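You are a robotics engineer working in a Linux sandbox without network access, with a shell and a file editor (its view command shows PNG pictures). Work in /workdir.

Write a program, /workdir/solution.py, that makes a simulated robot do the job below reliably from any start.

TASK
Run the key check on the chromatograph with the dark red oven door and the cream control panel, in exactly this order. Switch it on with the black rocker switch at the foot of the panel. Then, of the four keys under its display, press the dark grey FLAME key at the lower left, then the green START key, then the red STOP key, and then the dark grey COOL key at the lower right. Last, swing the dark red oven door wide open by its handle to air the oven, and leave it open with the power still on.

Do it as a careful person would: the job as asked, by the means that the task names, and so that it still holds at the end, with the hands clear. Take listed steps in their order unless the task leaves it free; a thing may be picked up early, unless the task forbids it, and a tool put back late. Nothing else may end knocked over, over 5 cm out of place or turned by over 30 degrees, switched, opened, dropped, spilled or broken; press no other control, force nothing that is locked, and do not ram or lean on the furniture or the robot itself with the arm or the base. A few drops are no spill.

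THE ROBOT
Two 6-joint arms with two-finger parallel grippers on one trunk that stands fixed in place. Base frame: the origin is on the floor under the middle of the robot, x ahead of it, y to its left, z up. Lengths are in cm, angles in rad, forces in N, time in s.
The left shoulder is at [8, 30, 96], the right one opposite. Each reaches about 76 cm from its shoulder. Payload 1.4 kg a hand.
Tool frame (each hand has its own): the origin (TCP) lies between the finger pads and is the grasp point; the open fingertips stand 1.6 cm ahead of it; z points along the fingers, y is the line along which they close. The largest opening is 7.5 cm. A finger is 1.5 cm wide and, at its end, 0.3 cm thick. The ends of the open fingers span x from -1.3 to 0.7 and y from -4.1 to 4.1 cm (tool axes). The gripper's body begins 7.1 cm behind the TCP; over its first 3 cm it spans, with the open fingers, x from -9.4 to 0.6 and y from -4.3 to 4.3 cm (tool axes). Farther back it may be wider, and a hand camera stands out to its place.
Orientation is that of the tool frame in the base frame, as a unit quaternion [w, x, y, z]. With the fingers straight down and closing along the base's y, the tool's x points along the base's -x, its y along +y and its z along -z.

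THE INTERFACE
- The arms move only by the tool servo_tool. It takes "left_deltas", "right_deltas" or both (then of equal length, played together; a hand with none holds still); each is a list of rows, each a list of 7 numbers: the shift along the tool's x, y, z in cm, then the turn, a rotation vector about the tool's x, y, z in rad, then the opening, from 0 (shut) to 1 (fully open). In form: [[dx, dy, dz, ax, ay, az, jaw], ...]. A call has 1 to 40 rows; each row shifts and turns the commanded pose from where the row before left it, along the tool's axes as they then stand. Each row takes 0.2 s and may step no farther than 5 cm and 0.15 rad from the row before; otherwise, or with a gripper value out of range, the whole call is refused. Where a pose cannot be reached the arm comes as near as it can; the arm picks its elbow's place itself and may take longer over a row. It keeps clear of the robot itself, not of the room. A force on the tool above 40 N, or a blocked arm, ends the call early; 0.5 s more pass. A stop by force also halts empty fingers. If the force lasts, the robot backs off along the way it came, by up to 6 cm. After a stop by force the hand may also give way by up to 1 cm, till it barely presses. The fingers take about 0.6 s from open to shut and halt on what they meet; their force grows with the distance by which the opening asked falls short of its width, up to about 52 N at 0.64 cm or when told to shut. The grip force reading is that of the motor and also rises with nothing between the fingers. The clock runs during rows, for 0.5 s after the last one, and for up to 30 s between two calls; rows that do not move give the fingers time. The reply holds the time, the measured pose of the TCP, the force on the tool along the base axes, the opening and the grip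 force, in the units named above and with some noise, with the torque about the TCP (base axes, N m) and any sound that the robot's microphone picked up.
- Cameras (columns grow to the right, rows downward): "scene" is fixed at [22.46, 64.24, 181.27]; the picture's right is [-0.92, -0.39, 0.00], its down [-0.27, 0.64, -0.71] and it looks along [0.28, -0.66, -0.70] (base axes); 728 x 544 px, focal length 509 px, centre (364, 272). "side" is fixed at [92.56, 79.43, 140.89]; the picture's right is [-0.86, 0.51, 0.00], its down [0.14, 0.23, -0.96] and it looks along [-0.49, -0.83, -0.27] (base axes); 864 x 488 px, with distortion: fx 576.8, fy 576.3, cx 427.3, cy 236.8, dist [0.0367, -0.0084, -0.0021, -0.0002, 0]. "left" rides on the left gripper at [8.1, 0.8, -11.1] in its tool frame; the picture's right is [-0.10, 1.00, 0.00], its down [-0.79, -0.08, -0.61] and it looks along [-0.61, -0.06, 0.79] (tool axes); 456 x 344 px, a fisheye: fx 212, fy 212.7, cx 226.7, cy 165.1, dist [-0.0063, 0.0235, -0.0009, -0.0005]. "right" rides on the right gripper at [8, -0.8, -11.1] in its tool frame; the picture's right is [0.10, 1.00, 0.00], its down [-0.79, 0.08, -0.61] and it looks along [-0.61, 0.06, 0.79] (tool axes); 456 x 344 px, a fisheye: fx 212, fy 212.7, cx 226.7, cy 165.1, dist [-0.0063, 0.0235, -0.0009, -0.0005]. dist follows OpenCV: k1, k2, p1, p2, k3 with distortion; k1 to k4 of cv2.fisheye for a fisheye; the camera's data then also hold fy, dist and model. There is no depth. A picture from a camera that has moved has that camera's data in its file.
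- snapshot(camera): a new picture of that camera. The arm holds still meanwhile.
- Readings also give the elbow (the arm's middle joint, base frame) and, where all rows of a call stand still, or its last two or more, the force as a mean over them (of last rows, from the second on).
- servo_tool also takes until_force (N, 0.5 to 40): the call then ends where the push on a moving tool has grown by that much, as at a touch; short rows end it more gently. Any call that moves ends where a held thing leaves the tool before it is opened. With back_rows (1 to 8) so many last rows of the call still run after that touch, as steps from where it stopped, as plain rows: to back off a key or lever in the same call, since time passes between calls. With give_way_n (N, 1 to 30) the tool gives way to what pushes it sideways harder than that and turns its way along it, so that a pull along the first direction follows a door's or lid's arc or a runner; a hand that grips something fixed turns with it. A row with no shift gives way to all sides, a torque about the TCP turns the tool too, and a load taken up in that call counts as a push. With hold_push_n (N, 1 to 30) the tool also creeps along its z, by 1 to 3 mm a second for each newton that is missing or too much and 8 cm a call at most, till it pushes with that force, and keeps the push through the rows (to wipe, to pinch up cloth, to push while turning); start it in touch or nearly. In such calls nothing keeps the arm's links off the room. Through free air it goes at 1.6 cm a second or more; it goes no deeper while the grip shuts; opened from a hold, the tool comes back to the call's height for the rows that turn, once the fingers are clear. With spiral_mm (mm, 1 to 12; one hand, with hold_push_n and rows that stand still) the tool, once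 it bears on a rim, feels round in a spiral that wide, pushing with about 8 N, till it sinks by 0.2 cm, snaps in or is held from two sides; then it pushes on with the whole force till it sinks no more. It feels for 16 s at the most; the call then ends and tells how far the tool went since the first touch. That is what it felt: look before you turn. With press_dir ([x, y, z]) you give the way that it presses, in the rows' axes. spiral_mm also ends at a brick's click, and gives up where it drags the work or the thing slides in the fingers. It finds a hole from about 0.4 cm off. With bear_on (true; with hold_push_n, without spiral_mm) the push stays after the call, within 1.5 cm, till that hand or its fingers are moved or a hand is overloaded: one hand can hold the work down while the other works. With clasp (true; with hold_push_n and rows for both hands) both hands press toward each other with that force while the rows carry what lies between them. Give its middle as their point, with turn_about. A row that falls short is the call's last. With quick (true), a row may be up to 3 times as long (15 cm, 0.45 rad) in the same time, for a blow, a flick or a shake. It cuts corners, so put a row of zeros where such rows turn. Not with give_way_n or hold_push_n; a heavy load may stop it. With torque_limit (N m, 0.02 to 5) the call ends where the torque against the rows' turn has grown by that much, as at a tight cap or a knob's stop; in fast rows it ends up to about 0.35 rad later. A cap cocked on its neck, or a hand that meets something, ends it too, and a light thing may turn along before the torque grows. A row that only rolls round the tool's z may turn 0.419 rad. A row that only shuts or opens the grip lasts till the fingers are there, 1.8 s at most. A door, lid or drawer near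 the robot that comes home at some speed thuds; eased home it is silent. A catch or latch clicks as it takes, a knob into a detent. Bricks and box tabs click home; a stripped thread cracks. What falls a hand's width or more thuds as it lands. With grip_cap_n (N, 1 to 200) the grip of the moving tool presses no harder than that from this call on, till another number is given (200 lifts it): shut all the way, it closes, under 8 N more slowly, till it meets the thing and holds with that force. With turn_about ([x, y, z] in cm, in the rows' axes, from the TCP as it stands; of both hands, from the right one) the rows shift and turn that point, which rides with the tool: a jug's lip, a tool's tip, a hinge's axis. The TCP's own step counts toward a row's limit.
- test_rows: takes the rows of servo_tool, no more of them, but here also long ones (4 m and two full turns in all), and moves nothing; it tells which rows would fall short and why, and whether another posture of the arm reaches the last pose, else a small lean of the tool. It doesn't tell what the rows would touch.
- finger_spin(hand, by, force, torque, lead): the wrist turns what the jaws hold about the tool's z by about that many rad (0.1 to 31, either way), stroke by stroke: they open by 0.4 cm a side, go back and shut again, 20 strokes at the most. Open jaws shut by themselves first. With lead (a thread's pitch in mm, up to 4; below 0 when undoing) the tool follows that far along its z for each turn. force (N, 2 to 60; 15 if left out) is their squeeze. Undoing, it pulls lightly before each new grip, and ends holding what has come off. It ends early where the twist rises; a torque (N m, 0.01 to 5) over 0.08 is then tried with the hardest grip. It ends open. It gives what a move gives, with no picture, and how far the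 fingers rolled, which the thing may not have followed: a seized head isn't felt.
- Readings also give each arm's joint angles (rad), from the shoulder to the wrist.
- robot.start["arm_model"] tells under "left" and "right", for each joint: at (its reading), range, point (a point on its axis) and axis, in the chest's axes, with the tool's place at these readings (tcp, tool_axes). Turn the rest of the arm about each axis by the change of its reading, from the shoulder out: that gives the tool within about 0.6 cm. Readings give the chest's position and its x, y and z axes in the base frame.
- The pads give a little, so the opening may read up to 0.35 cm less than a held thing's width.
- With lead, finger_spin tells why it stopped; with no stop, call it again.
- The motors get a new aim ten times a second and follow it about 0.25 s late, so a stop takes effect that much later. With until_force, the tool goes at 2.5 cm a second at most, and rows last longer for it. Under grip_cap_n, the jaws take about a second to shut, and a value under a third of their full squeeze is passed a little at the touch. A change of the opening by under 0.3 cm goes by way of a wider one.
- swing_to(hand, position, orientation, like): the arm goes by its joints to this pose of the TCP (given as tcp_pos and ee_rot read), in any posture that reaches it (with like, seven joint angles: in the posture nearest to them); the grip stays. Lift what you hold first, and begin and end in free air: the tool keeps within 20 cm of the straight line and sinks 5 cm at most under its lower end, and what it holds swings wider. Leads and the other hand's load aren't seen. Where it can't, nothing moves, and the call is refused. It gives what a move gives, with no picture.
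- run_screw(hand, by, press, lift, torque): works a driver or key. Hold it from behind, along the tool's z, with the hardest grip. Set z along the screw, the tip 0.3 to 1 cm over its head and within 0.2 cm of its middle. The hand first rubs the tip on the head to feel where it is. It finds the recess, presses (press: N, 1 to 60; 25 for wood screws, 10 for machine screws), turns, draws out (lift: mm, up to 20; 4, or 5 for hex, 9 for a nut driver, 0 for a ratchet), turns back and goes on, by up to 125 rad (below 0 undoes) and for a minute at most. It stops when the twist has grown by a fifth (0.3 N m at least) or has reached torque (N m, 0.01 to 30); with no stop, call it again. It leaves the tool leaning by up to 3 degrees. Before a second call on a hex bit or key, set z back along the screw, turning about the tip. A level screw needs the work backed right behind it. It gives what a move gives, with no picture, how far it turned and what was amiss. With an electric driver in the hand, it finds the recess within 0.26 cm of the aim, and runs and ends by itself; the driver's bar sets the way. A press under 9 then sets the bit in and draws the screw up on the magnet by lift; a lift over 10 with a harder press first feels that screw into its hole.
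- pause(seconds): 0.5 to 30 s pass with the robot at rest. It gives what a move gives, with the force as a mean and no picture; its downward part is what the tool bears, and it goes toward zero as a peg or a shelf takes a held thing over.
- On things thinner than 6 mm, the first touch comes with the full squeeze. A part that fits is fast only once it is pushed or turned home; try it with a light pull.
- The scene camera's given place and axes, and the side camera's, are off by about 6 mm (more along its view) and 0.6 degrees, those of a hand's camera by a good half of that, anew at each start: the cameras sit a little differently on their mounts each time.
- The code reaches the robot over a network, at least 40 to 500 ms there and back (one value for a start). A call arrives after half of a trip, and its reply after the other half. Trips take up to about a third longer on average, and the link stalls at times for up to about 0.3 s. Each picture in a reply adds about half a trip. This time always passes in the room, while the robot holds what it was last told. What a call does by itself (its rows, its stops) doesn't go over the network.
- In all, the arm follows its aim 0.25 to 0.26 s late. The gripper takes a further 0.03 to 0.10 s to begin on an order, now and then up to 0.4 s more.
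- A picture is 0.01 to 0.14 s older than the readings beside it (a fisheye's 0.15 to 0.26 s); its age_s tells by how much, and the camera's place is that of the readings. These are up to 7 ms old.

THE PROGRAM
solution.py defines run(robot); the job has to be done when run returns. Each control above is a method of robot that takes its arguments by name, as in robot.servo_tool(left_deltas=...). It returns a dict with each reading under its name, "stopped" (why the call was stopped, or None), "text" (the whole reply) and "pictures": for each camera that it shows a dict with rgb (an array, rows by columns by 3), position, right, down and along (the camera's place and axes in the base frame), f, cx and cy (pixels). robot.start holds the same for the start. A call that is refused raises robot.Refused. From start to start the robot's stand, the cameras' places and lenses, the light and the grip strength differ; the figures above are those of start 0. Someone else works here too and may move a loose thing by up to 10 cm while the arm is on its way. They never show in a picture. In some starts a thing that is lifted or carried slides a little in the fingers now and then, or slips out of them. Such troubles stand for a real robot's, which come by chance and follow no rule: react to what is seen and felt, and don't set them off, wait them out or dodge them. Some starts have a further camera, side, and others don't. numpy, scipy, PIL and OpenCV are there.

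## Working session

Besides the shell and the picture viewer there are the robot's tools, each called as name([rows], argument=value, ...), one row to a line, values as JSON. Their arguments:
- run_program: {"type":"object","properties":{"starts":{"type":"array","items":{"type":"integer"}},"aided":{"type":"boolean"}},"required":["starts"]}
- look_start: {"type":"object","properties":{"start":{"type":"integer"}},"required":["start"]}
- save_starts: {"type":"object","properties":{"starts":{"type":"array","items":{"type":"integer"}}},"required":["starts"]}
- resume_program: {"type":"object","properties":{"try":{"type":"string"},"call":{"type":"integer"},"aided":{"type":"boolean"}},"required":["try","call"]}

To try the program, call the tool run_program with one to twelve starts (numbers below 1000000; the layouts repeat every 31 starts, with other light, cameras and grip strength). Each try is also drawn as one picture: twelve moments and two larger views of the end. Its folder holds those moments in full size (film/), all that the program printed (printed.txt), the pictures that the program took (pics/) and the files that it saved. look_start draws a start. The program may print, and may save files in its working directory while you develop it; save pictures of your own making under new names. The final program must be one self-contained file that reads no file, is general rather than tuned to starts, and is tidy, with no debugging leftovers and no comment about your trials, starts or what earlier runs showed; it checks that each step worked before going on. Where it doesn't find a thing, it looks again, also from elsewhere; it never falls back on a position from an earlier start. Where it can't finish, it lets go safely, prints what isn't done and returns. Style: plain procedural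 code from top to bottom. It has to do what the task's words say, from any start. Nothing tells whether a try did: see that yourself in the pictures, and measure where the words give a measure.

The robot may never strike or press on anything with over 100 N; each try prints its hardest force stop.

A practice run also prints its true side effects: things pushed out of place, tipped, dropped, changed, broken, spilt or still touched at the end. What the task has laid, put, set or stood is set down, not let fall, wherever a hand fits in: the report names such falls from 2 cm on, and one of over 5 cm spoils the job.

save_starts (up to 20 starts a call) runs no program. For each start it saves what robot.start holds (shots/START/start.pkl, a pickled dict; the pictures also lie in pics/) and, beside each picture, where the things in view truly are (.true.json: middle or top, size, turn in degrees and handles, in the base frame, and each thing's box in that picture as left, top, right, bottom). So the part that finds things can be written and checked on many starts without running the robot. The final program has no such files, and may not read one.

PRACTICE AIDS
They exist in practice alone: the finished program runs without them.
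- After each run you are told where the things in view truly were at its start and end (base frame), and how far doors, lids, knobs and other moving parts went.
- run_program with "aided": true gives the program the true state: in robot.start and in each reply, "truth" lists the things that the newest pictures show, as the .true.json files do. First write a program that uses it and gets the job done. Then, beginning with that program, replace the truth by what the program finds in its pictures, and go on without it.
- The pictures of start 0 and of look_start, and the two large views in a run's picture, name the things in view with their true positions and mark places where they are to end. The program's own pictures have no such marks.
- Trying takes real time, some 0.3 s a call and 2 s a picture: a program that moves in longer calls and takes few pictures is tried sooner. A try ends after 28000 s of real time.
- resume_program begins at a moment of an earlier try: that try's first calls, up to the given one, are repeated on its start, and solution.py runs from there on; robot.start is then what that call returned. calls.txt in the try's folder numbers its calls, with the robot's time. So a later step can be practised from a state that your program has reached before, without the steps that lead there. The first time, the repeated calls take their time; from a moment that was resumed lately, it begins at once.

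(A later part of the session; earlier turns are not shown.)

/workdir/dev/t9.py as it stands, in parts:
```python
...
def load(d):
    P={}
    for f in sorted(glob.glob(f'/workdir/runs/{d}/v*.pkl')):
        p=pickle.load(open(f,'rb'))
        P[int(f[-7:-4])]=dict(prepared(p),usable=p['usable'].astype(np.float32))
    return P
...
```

View /tmp/a.png

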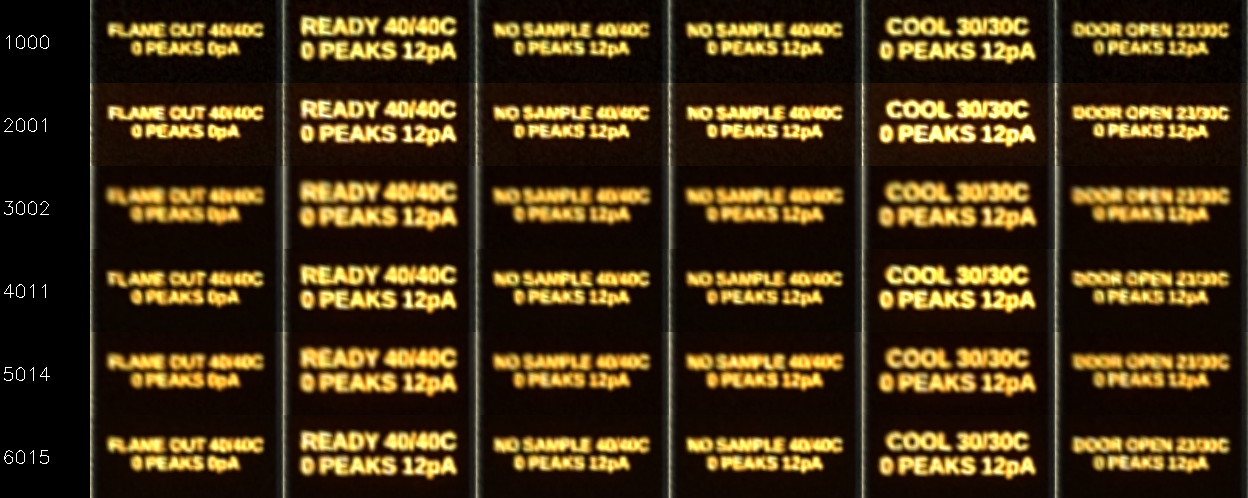

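run_program(starts=[7011,8007,9010,10001,11003,12019])

```text
start 7011: the program ran to its end; ended at 254 s after 134 calls; force stops 0; side effects: none; picture: runs/027_start7011/film.png
truly, at the start (base frame, cm): flame chromatograph power switch middle [63.2, -18.1, 94.2], turned to -0.0 degrees (shut 0.0, open 20.0); flame chromatograph flame key middle [64.9, -16.7, 118.7], slid to -0.0 (shut 0.0, open 0.2); flame chromatograph start key middle [64.9, -16.7, 121.7], slid to -0.0 (shut 0.0, open 0.2); flame chromatograph stop key middle [61.8, -19.8, 121.7], slid to -0.0 (shut 0.0, open 0.2); flame chromatograph cool key middle [61.8, -19.8, 118.7], slid to -0.0 (shut 0.0, open 0.2); flame chromatograph oven door middle [84.1, -0.3, 110.6], turned to 0.0 degrees (shut 0.0, open 105.0); bench paper middle [68.4, -44.1, 87.5], its own corners [[66.1, -32.6, 87.5], [57.2, -40.6, 87.6], [70.6, -55.5, 87.5], [79.5, -47.5, 87.5]], 100% lying open; spares upper drawer middle [76.3, -28.4, 73.4], slid to 0.0 (shut 0.0, open 36.0)
truly, at the end (base frame, cm): flame chromatograph power switch middle [63.2, -18.1, 94.4], turned to 20.0 degrees (shut 0.0, open 20.0); flame chromatograph flame key middle [64.9, -16.7, 118.7], slid to -0.0 (shut 0.0, open 0.2); flame chromatograph start key middle [64.9, -16.7, 121.7], slid to -0.0 (shut 0.0, open 0.2); flame chromatograph stop key middle [61.8, -19.8, 121.7], slid to -0.0 (shut 0.0, open 0.2); flame chromatograph cool key middle [61.8, -19.8, 118.7], slid to -0.0 (shut 0.0, open 0.2); flame chromatograph oven door middle [82.8, 29.6, 110.6], turned to 93.6 degrees (shut 0.0, open 105.0); autosampler vial middle [63.4, -37.9, 89.7], turned -135.0 degrees; autosampler vial middle [66.7, -34.9, 89.7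], turned -135.0 degrees; autosampler vial middle [63.3, -41.0, 89.7], turned -135.0 degrees; vial rack middle [66.5, -39.6, 88.5], turned -138.0 degrees; autosampler vial middle [68.0, -39.7, 89.7], turned -135.0 degrees; autosampler vial middle [67.9, -42.8, 89.7], turned -135.0 degrees; autosampler vial middle [71.1, -39.8, 89.7], turned -135.0 degrees; autosampler vial middle [66.2, -44.3, 89.7], turned -135.0 degrees; bench paper middle [68.4, -44.1, 87.5], its own corners [[66.1, -32.6, 87.5], [57.2, -40.6, 87.6], [70.6, -55.5, 87.5], [79.5, -47.5, 87.5]], 100% lying open
truly, parts that move: flame chromatograph power switch turns from 0 (shut) to 20 (open) degrees: -0 at the start, -0 to 20 on the way, 20 at the end; flame chromatograph flame key slides from 0 (shut) to 2 (open) mm: -0 at the start, -0 to 2 on the way, -0 at the end; flame chromatograph start key slides from 0 (shut) to 2 (open) mm: -0 at the start, -0 to 2 on the way, -0 at the end; flame chromatograph stop key slides from 0 (shut) to 2 (open) mm: -0 at the start, -0 to 2 on the way, -0 at the end; flame chromatograph cool key slides from 0 (shut) to 2 (open) mm: -0 at the start, -0 to 2 on the way, -0 at the end; flame chromatograph oven door turns from 0 (shut) to 105 (open) degrees: 0 at the start, 0 to 93.9 on the way, 93.6 at the end; spares upper drawer slides from 0 (shut) to 360 (open) mm: 0 at the start, 0 to 0 on the way, 0 at the end; spares lower drawer slides from 0 (shut) to 360 (open) mm: 0 at the start, 0 to 0 on the way, 0 at the end
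Key check done: the power is on and the oven door stands open at about 92 degrees.

start 8007: the program ran to its end; ended at 239 s after 133 calls; force stops 0; side effects: none; picture: runs/027_start8007/film.png
truly, at the start (base frame, cm): flame chromatograph power switch middle [59.7, -21.6, 94.2], turned to -0.0 degrees (shut 0.0, open 20.0); flame chromatograph flame key middle [61.4, -20.2, 118.7], slid to -0.0 (shut 0.0, open 0.2); flame chromatograph start key middle [61.4, -20.2, 121.7], slid to -0.0 (shut 0.0, open 0.2); flame chromatograph stop key middle [58.2, -23.3, 121.7], slid to -0.0 (shut 0.0, open 0.2); flame chromatograph cool key middle [58.2, -23.3, 118.7], slid to -0.0 (shut 0.0, open 0.2); flame chromatograph oven door middle [80.6, -3.8, 110.6], turned to 0.0 degrees (shut 0.0, open 105.0); autosampler vial middle [59.7, -44.5, 89.7], turned -135.0 degrees; vial rack middle [62.9, -43.1, 88.5], turned -138.0 degrees; autosampler vial middle [62.7, -47.8, 89.7], turned -135.0 degrees; autosampler vial middle [64.3, -46.3, 89.7], turned -135.0 degrees; bench paper middle [64.8, -47.6, 87.5], its own corners [[62.6, -36.1, 87.5], [53.7, -44.2, 87.6], [67.1, -59.0, 87.5], [76.0, -51.0, 87.5]], 100% lying open; spares upper drawer middle [72.8, -31.9, 73.4], slid to 0.0 (shut 0.0, open 36.0)
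truly, at the end (base frame, cm): flame chromatograph power switch middle [59.7, -21.6, 94.4], turned to 20.0 degrees (shut 0.0, open 20.0); flame chromatograph flame key middle [61.4, -20.2, 118.7], slid to -0.0 (shut 0.0, open 0.2); flame chromatograph start key middle [61.4, -20.2, 121.7], slid to -0.0 (shut 0.0, open 0.2); flame chromatograph stop key middle [58.2, -23.3, 121.7], slid to -0.0 (shut 0.0, open 0.2); flame chromatograph cool key middle [58.2, -23.3, 118.7], slid to -0.0 (shut 0.0, open 0.2); flame chromatograph oven door middle [80.5, 27.3, 110.6], turned to 98.6 degrees (shut 0.0, open 105.0); autosampler vial middle [59.9, -41.4, 89.7], turned -135.0 degrees; autosampler vial middle [63.2, -38.5, 89.7], turned -135.0 degrees; autosampler vial middle [59.7, -44.5, 89.7], turned -135.0 degrees; vial rack middle [62.9, -43.1, 88.5], turned -138.0 degrees; autosampler vial middle [64.5, -43.2, 89.7], turned -135.0 degrees; autosampler vial middle [64.3, -46.3, 89.7], turned -135.0 degrees; autosampler vial middle [67.6, -43.4, 89.7], turned -135.0 degrees; autosampler vial middle [62.7, -47.8, 89.7], turned -135.0 degrees; bench paper middle [64.8, -47.6, 87.5], its own corners [[62.6, -36.1, 87.5], [53.7, -44.2, 87.6], [67.1, -59.0, 87.5], [76.0, -51.0, 87.5]], 100% lying open
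truly, parts that move: flame chromatograph power switch turns from 0 (shut) to 20 (open) degrees: -0 at the start, -0 to 20 on the way, 20 at the end; flame chromatograph flame key slides from 0 (shut) to 2 (open) mm: -0 at the start, -0 to 2 on the way, -0 at the end; flame chromatograph start key slides from 0 (shut) to 2 (open) mm: -0 at the start, -0 to 2 on the way, -0 at the end; flame chromatograph stop key slides from 0 (shut) to 2 (open) mm: -0 at the start, -0 to 2 on the way, -0 at the end; flame chromatograph cool key slides from 0 (shut) to 2 (open) mm: -0 at the start, -0 to 2 on the way, -0 at the end; flame chromatograph oven door turns from 0 (shut) to 105 (open) degrees: 0 at the start, 0 to 98.7 on the way, 98.6 at the end; spares upper drawer slides from 0 (shut) to 360 (open) mm: 0 at the start, 0 to 0 on the way, 0 at the end; spares lower drawer slides from 0 (shut) to 360 (open) mm: 0 at the start, 0 to 0 on the way, 0 at the end
Key check done: the power is on and the oven door stands open at about 98 degrees.

start 9010: the program ran to its end; ended at 224 s after 125 calls; force stops 0; side effects: none; picture: runs/027_start9010/film.png
truly, at the start (base frame, cm): flame chromatograph power switch middle [63.2, -18.1, 94.2], turned to -0.0 degrees (shut 0.0, open 20.0); flame chromatograph flame key middle [64.9, -16.7, 118.7], slid to -0.0 (shut 0.0, open 0.2); flame chromatograph start key middle [64.9, -16.7, 121.7], slid to -0.0 (shut 0.0, open 0.2); flame chromatograph stop key middle [61.8, -19.8, 121.7], slid to -0.0 (shut 0.0, open 0.2); flame chromatograph cool key middle [61.8, -19.8, 118.7], slid to -0.0 (shut 0.0, open 0.2); flame chromatograph oven door middle [84.1, -0.3, 110.6], turned to 0.0 degrees (shut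 0.0, open 105.0); autosampler vial middle [63.4, -37.9, 89.7], turned -135.0 degrees; autosampler vial middle [63.3, -41.0, 89.7], turned -135.0 degrees; vial rack middle [66.5, -39.6, 88.5], turned -138.0 degrees; autosampler vial middle [68.0, -39.7, 89.7], turned -135.0 degrees; autosampler vial middle [66.2, -44.3, 89.7], turned -135.0 degrees; autosampler vial middle [67.9, -42.8, 89.7], turned -135.0 degrees; bench paper middle [68.4, -44.1, 87.5], its own corners [[66.1, -32.6, 87.5], [57.2, -40.6, 87.6], [70.6, -55.5, 87.5], [79.5, -47.5, 87.5]], 100% lying open; autosampler vial middle [71.1, -39.8, 89.7], turned -135.0 degrees; spares upper drawer middle [76.3, -28.4, 73.4], slid to 0.0 (shut 0.0, open 36.0)
truly, at the end (base frame, cm): flame chromatograph power switch middle [63.2, -18.1, 94.4], turned to 20.0 degrees (shut 0.0, open 20.0); flame chromatograph flame key middle [64.9, -16.7, 118.7], slid to -0.0 (shut 0.0, open 0.2); flame chromatograph start key middle [64.9, -16.7, 121.7], slid to -0.0 (shut 0.0, open 0.2); flame chromatograph stop key middle [61.8, -19.8, 121.7], slid to -0.0 (shut 0.0, open 0.2); flame chromatograph cool key middle [61.8, -19.8, 118.7], slid to -0.0 (shut 0.0, open 0.2); flame chromatograph oven door middle [82.6, 29.4, 110.6], turned to 92.9 degrees (shut 0.0, open 105.0); autosampler vial middle [66.7, -34.9, 89.7], turned -135.0 degrees; autosampler vial middle [63.4, -37.9, 89.7], turned -135.0 degrees; autosampler vial middle [63.3, -41.0, 89.7], turned -135.0 degrees; vial rack middle [66.5, -39.6, 88.5], turned -138.0 degrees; autosampler vial middle [68.0, -39.7, 89.7], turned -135.0 degrees; autosampler vial middle [71.1, -39.8, 89.7], turned -135.0 degrees; autosampler vial middle [67.9, -42.8, 89.7], turned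 -135.0 degrees; autosampler vial middle [66.2, -44.3, 89.7], turned -135.0 degrees; bench paper middle [68.4, -44.1, 87.5], its own corners [[66.1, -32.6, 87.5], [57.2, -40.6, 87.6], [70.6, -55.5, 87.5], [79.5, -47.5, 87.5]], 100% lying open
truly, parts that move: flame chromatograph power switch turns from 0 (shut) to 20 (open) degrees: -0 at the start, -0 to 20 on the way, 20 at the end; flame chromatograph flame key slides from 0 (shut) to 2 (open) mm: -0 at the start, -0 to 2 on the way, -0 at the end; flame chromatograph start key slides from 0 (shut) to 2 (open) mm: -0 at the start, -0 to 2 on the way, -0 at the end; flame chromatograph stop key slides from 0 (shut) to 2 (open) mm: -0 at the start, -0 to 2 on the way, -0 at the end; flame chromatograph cool key slides from 0 (shut) to 2 (open) mm: -0 at the start, -0 to 2 on the way, -0 at the end; flame chromatograph oven door turns from 0 (shut) to 105 (open) degrees: 0 at the start, 0 to 93.1 on the way, 92.9 at the end; spares upper drawer slides from 0 (shut) to 360 (open) mm: 0 at the start, 0 to 0 on the way, 0 at the end; spares lower drawer slides from 0 (shut) to 360 (open) mm: 0 at the start, 0 to 0 on the way, 0 at the end
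Key check done: the power is on and the oven door stands open at about 92 degrees.

start 10001: the program ran to its end; ended at 228 s after 125 calls; force stops 0; side effects: none; picture: runs/027_start10001/film.png
truly, at the start (base frame, cm): flame chromatograph power switch middle [59.7, -14.6, 94.2], turned to -0.0 degrees (shut 0.0, open 20.0); flame chromatograph flame key middle [61.4, -13.1, 118.7], slid to -0.0 (shut 0.0, open 0.2); flame chromatograph start key middle [61.4, -13.1, 121.7], slid to -0.0 (shut 0.0, open 0.2); flame chromatograph stop key middle [58.2, -16.2, 121.7], slid to -0.0 (shut 0.0, open 0.2); flame chromatograph cool key middle [58.2, -16.2, 118.7], slid to -0.0 (shut 0.0, open 0.2); flame chromatograph oven door middle [80.6, 3.3, 110.6], turned to 0.0 degrees (shut 0.0, open 105.0); autosampler vial middle [59.9, -34.3, 89.7], turned -135.0 degrees; autosampler vial middle [59.7, -37.5, 89.7], turned -135.0 degrees; vial rack middle [62.9, -36.1, 88.5], turned -138.0 degrees; autosampler vial middle [62.7, -40.7, 89.7], turned -135.0 degrees; autosampler vial middle [64.3, -39.2, 89.7], turned -135.0 degrees; bench paper middle [64.8, -40.5, 87.5], its own corners [[62.6, -29.1, 87.5], [53.7, -37.1, 87.6], [67.1, -52.0, 87.5], [76.0, -43.9, 87.5]], 100% lying open; mouse mat middle [35.1, -72.6, 87.6], turned -135.0 degrees; spares upper drawer middle [72.8, -24.8, 73.4], slid to 0.0 (shut 0.0, open 36.0)
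truly, at the end (base frame, cm): flame chromatograph power switch middle [59.7, -14.6, 94.4], turned to 20.0 degrees (shut 0.0, open 20.0); flame chromatograph flame key middle [61.4, -13.1, 118.7], slid to -0.0 (shut 0.0, open 0.2); flame chromatograph start key middle [61.4, -13.1, 121.7], slid to -0.0 (shut 0.0, open 0.2); flame chromatograph stop key middle [58.2, -16.2, 121.7], slid to -0.0 (shut 0.0, open 0.2); flame chromatograph cool key middle [58.2, -16.2, 118.7], slid to -0.0 (shut 0.0, open 0.2); flame chromatograph oven door middle [79.6, 33.5, 110.6], turned to 95.0 degrees (shut 0.0, open 105.0); autosampler vial middle [63.2, -31.4, 89.7], turned -135.0 degrees; autosampler vial middle [59.9, -34.3, 89.7], turned -135.0 degrees; autosampler vial middle [59.7, -37.5, 89.7], turned -135.0 degrees; vial rack middle [62.9, -36.1, 88.5], turned -138.0 degrees; autosampler vial middle [64.5, -36.1, 89.7], turned -135.0 degrees; autosampler vial middle [67.6, -36.3, 89.7], turned -135.0 degrees; autosampler vial middle [64.3, -39.2, 89.7], turned -135.0 degrees; autosampler vial middle [62.7, -40.7, 89.7], turned -135.0 degrees; bench paper middle [64.8, -40.5, 87.5], its own corners [[62.6, -29.1, 87.5], [53.7, -37.1, 87.6], [67.1, -52.0, 87.5], [76.0, -43.9, 87.5]], 100% lying open
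truly, parts that move: flame chromatograph power switch turns from 0 (shut) to 20 (open) degrees: -0 at the start, -0 to 20 on the way, 20 at the end; flame chromatograph flame key slides from 0 (shut) to 2 (open) mm: -0 at the start, -0 to 2 on the way, -0 at the end; flame chromatograph start key slides from 0 (shut) to 2 (open) mm: -0 at the start, -0 to 2 on the way, -0 at the end; flame chromatograph stop key slides from 0 (shut) to 2 (open) mm: -0 at the start, -0 to 2 on the way, -0 at the end; flame chromatograph cool key slides from 0 (shut) to 2 (open) mm: -0 at the start, -0 to 2 on the way, -0 at the end; flame chromatograph oven door turns from 0 (shut) to 105 (open) degrees: 0 at the start, 0 to 95.2 on the way, 95 at the end; spares upper drawer slides from 0 (shut) to 360 (open) mm: 0 at the start, 0 to 0 on the way, 0 at the end; spares lower drawer slides from 0 (shut) to 360 (open) mm: 0 at the start, 0 to 0 on the way, 0 at the end
Key check done: the power is on and the oven door stands open at about 94 degrees.

start 11003: the program ran to its end; ended at 240 s after 124 calls; force stops 0; side effects: none; picture: runs/027_start11003/film.png
truly, at the start (base frame, cm): flame chromatograph power switch middle [63.2, -18.1, 94.2], turned to -0.0 degrees (shut 0.0, open 20.0); flame chromatograph flame key middle [64.9, -16.7, 118.7], slid to -0.0 (shut 0.0, open 0.2); flame chromatograph start key middle [64.9, -16.7, 121.7], slid to -0.0 (shut 0.0, open 0.2); flame chromatograph stop key middle [61.8, -19.8, 121.7], slid to -0.0 (shut 0.0, open 0.2); flame chromatograph cool key middle [61.8, -19.8, 118.7], slid to -0.0 (shut 0.0, open 0.2); flame chromatograph oven door middle [84.1, -0.3, 110.6], turned to 0.0 degrees (shut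 0.0, open 105.0); autosampler vial middle [63.4, -37.9, 89.7], turned -135.0 degrees; autosampler vial middle [63.3, -41.0, 89.7], turned -135.0 degrees; vial rack middle [66.5, -39.6, 88.5], turned -138.0 degrees; autosampler vial middle [66.2, -44.3, 89.7], turned -135.0 degrees; autosampler vial middle [67.9, -42.8, 89.7], turned -135.0 degrees; bench paper middle [68.4, -44.1, 87.5], its own corners [[66.1, -32.6, 87.5], [57.2, -40.6, 87.6], [70.6, -55.5, 87.5], [79.5, -47.5, 87.5]], 100% lying open; spares upper drawer middle [76.3, -28.4, 73.4], slid to 0.0 (shut 0.0, open 36.0)
truly, at the end (base frame, cm): flame chromatograph power switch middle [63.2, -18.1, 94.4], turned to 20.0 degrees (shut 0.0, open 20.0); flame chromatograph flame key middle [64.9, -16.7, 118.7], slid to -0.0 (shut 0.0, open 0.2); flame chromatograph start key middle [64.9, -16.7, 121.7], slid to -0.0 (shut 0.0, open 0.2); flame chromatograph stop key middle [61.8, -19.8, 121.7], slid to -0.0 (shut 0.0, open 0.2); flame chromatograph cool key middle [61.8, -19.8, 118.7], slid to -0.0 (shut 0.0, open 0.2); flame chromatograph oven door middle [82.7, 29.5, 110.6], turned to 93.5 degrees (shut 0.0, open 105.0); autosampler vial middle [63.4, -37.9, 89.7], turned -135.0 degrees; autosampler vial middle [66.7, -34.9, 89.7], turned -135.0 degrees; autosampler vial middle [63.3, -41.0, 89.7], turned -135.0 degrees; vial rack middle [66.5, -39.6, 88.5], turned -138.0 degrees; autosampler vial middle [68.0, -39.7, 89.7], turned -135.0 degrees; autosampler vial middle [67.9, -42.8, 89.7], turned -135.0 degrees; autosampler vial middle [71.1, -39.8, 89.7], turned -135.0 degrees; autosampler vial middle [66.2, -44.3, 89.7], turned -135.0 degrees; bench paper middle [68.4, -44.1, 87.5], its own corners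 [[66.1, -32.6, 87.5], [57.2, -40.6, 87.6], [70.6, -55.5, 87.5], [79.5, -47.5, 87.5]], 100% lying open
truly, parts that move: flame chromatograph power switch turns from 0 (shut) to 20 (open) degrees: -0 at the start, -0 to 20 on the way, 20 at the end; flame chromatograph flame key slides from 0 (shut) to 2 (open) mm: -0 at the start, -0 to 2 on the way, -0 at the end; flame chromatograph start key slides from 0 (shut) to 2 (open) mm: -0 at the start, -0 to 2 on the way, -0 at the end; flame chromatograph stop key slides from 0 (shut) to 2 (open) mm: -0 at the start, -0 to 2 on the way, -0 at the end; flame chromatograph cool key slides from 0 (shut) to 2 (open) mm: -0 at the start, -0 to 2 on the way, -0 at the end; flame chromatograph oven door turns from 0 (shut) to 105 (open) degrees: 0 at the start, 0 to 93.5 on the way, 93.5 at the end; spares upper drawer slides from 0 (shut) to 360 (open) mm: 0 at the start, 0 to 0 on the way, 0 at the end; spares lower drawer slides from 0 (shut) to 360 (open) mm: 0 at the start, 0 to 0 on the way, 0 at the end
Key check done: the power is on and the oven door stands open at about 92 degrees.

start 12019: the program ran to its end; ended at 240 s after 142 calls; force stops 0; side effects: none; picture: runs/027_start12019/film.png
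truly, at the start (base frame, cm): flame chromatograph power switch middle [66.8, -21.6, 94.2], turned to -0.0 degrees (shut 0.0, open 20.0); flame chromatograph flame key middle [68.4, -20.2, 118.7], slid to -0.0 (shut 0.0, open 0.2); flame chromatograph start key middle [68.4, -20.2, 121.7], slid to -0.0 (shut 0.0, open 0.2); flame chromatograph stop key middle [65.3, -23.3, 121.7], slid to -0.0 (shut 0.0, open 0.2); flame chromatograph cool key middle [65.3, -23.3, 118.7], slid to -0.0 (shut 0.0, open 0.2); flame chromatograph oven door middle [87.6, -3.8, 110.6], turned to 0.0 degrees (shut 0.0, open 105.0); autosampler vial middle [67.0, -41.4, 89.7], turned -135.0 degrees; autosampler vial middle [66.8, -44.5, 89.7], turned -135.0 degrees; vial rack middle [70.0, -43.1, 88.5], turned -138.0 degrees; autosampler vial middle [69.8, -47.8, 89.7], turned -135.0 degrees; autosampler vial middle [71.4, -46.3, 89.7], turned -135.0 degrees; bench paper middle [71.9, -47.6, 87.5], its own corners [[69.7, -36.1, 87.5], [60.8, -44.2, 87.6], [74.1, -59.0, 87.5], [83.1, -51.0, 87.5]], 100% lying open; spares upper drawer middle [79.8, -31.9, 73.4], slid to 0.0 (shut 0.0, open 36.0)
truly, at the end (base frame, cm): flame chromatograph power switch middle [66.8, -21.6, 94.4], turned to 20.0 degrees (shut 0.0, open 20.0); flame chromatograph flame key middle [68.4, -20.2, 118.7], slid to -0.0 (shut 0.0, open 0.2); flame chromatograph start key middle [68.4, -20.2, 121.7], slid to -0.0 (shut 0.0, open 0.2); flame chromatograph stop key middle [65.3, -23.3, 121.7], slid to -0.0 (shut 0.0, open 0.2); flame chromatograph cool key middle [65.3, -23.3, 118.7], slid to -0.0 (shut 0.0, open 0.2); flame chromatograph oven door middle [85.8, 25.5, 110.6], turned to 91.5 degrees (shut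 0.0, open 105.0); autosampler vial middle [67.0, -41.4, 89.7], turned -135.0 degrees; autosampler vial middle [70.2, -38.5, 89.7], turned -135.0 degrees; autosampler vial middle [66.8, -44.5, 89.7], turned -135.0 degrees; vial rack middle [70.0, -43.1, 88.5], turned -138.0 degrees; autosampler vial middle [71.6, -43.2, 89.7], turned -135.0 degrees; autosampler vial middle [71.4, -46.3, 89.7], turned -135.0 degrees; autosampler vial middle [74.7, -43.4, 89.7], turned -135.0 degrees; autosampler vial middle [69.8, -47.8, 89.7], turned -135.0 degrees; bench paper middle [71.9, -47.6, 87.5], its own corners [[69.7, -36.1, 87.5], [60.8, -44.2, 87.6], [74.1, -59.0, 87.5], [83.1, -51.0, 87.5]], 100% lying open
truly, parts that move: flame chromatograph power switch turns from 0 (shut) to 20 (open) degrees: -0 at the start, -0 to 20 on the way, 20 at the end; flame chromatograph flame key slides from 0 (shut) to 2 (open) mm: -0 at the start, -0 to 2 on the way, -0 at the end; flame chromatograph start key slides from 0 (shut) to 2 (open) mm: -0 at the start, -0 to 2 on the way, -0 at the end; flame chromatograph stop key slides from 0 (shut) to 2 (open) mm: -0 at the start, -0 to 2 on the way, -0 at the end; flame chromatograph cool key slides from 0 (shut) to 2 (open) mm: -0 at the start, -0 to 2 on the way, -0 at the end; flame chromatograph oven door turns from 0 (shut) to 105 (open) degrees: 0 at the start, 0 to 91.5 on the way, 91.5 at the end; spares upper drawer slides from 0 (shut) to 360 (open) mm: 0 at the start, 0 to 0 on the way, 0 at the end; spares lower drawer slides from 0 (shut) to 360 (open) mm: 0 at the start, 0 to 0 on the way, 0 at the end
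Key check done: the power is on and the oven door stands open at about 90 degrees.
```

```bash
cd /workdir/dev; python3 t26.py 027; cd ..; for d in runs/026_* runs/027_*; do echo -n "$d side=$(ls $d/pics | grep -c 000_side.png) same=$(cmp -s $d/solution.py solution.py && echo y) left_looks=$(ls $d/pics | grep -c 'left.png') scene=$(ls $d/pics | grep -c 'scene.png'); "; echo; done; python3 - <<'E'
import cv2,glob,numpy as np
ims=[]
for d in sorted(glob.glob('/workdir/runs/02[67]_*')):
    im=cv2.imread(d+'/film.png');t=im[400:600,960:1280].copy();cv2.putText(t,d.split('start')[1],(200,20),0,0.6,(0,255,255),2);ims.append(t)
cv2.imwrite('/tmp/b.png',np.vstack([np.hstack(ims[k:k+4]) for k in (0,4,8)]))
E
```

```text
start10001 6
start11003 6
start12019 6
_start7011 6
_start8007 6
_start9010 6
runs/026_start1000 side=1 same=y left_looks=5 scene=4; 
runs/026_start2001 side=1 same=y left_looks=4 scene=4; 
runs/026_start3002 side=1 same=y left_looks=5 scene=4; 
runs/026_start4011 side=1 same=y left_looks=5 scene=4; 
runs/026_start5014 side=1 same=y left_looks=5 scene=4; 
runs/026_start6015 side=1 same=y left_looks=6 scene=4; 
runs/027_start10001 side=1 same=y left_looks=5 scene=4; 
runs/027_start11003 side=1 same=y left_looks=5 scene=4; 
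runs/027_start12019 side=1 same=y left_looks=5 scene=4; 
runs/027_start7011 side=1 same=y left_looks=5 scene=4; 
runs/027_start8007 side=1 same=y left_looks=4 scene=4; 
runs/027_start9010 side=1 same=y left_looks=5 scene=4; 
```

View /tmp/a.png

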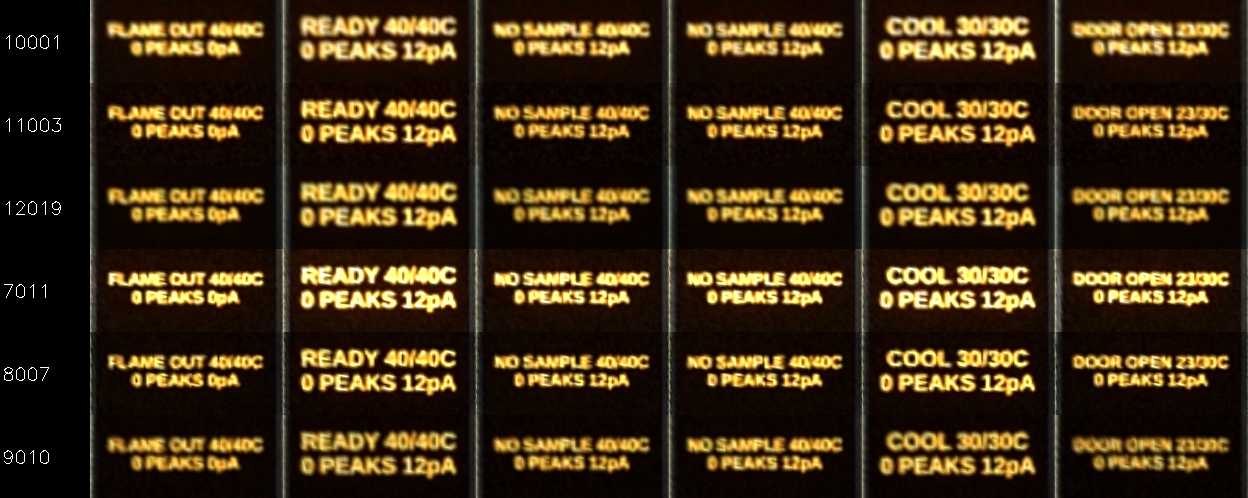

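View /tmp/b.png

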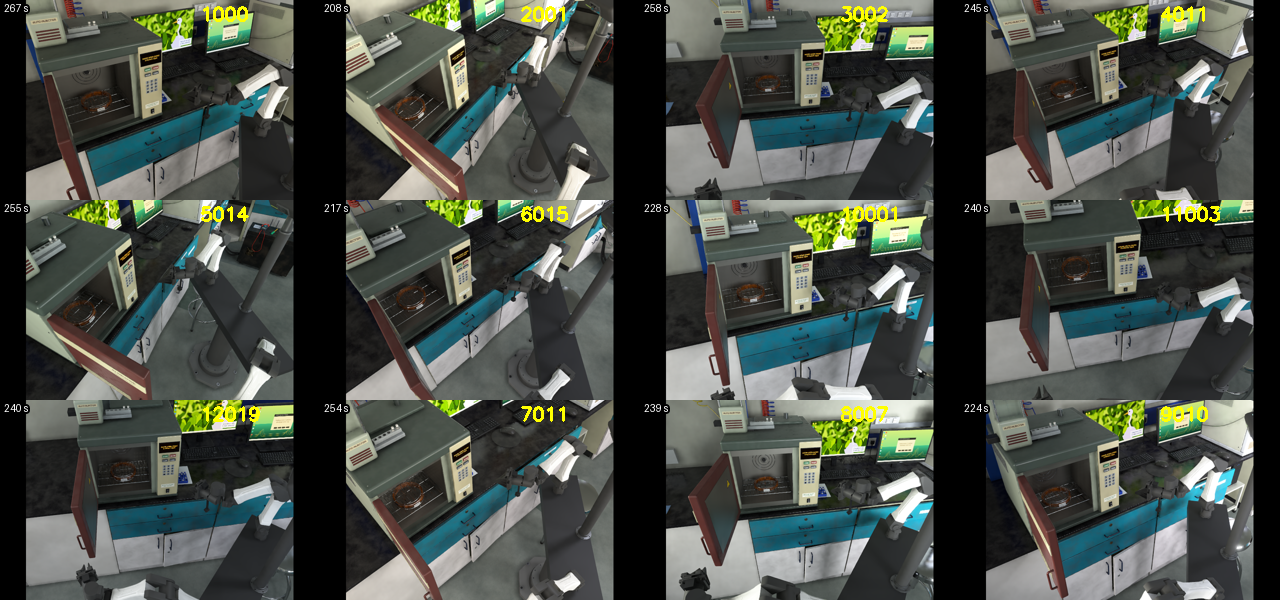

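```bash
cd /workdir; python3 - <<'E'
import pickle,glob
print('no side:',[f.split('/')[1] for f in sorted(glob.glob('shots/*/start.pkl')) if 'side' not in pickle.load(open(f,'rb'))['pictures']])
E
for d in runs/*; do [ -f $d/pics/000_side.png ] || echo -n "$d "; done
```

```text
no side: []
runs/020_start3 
```

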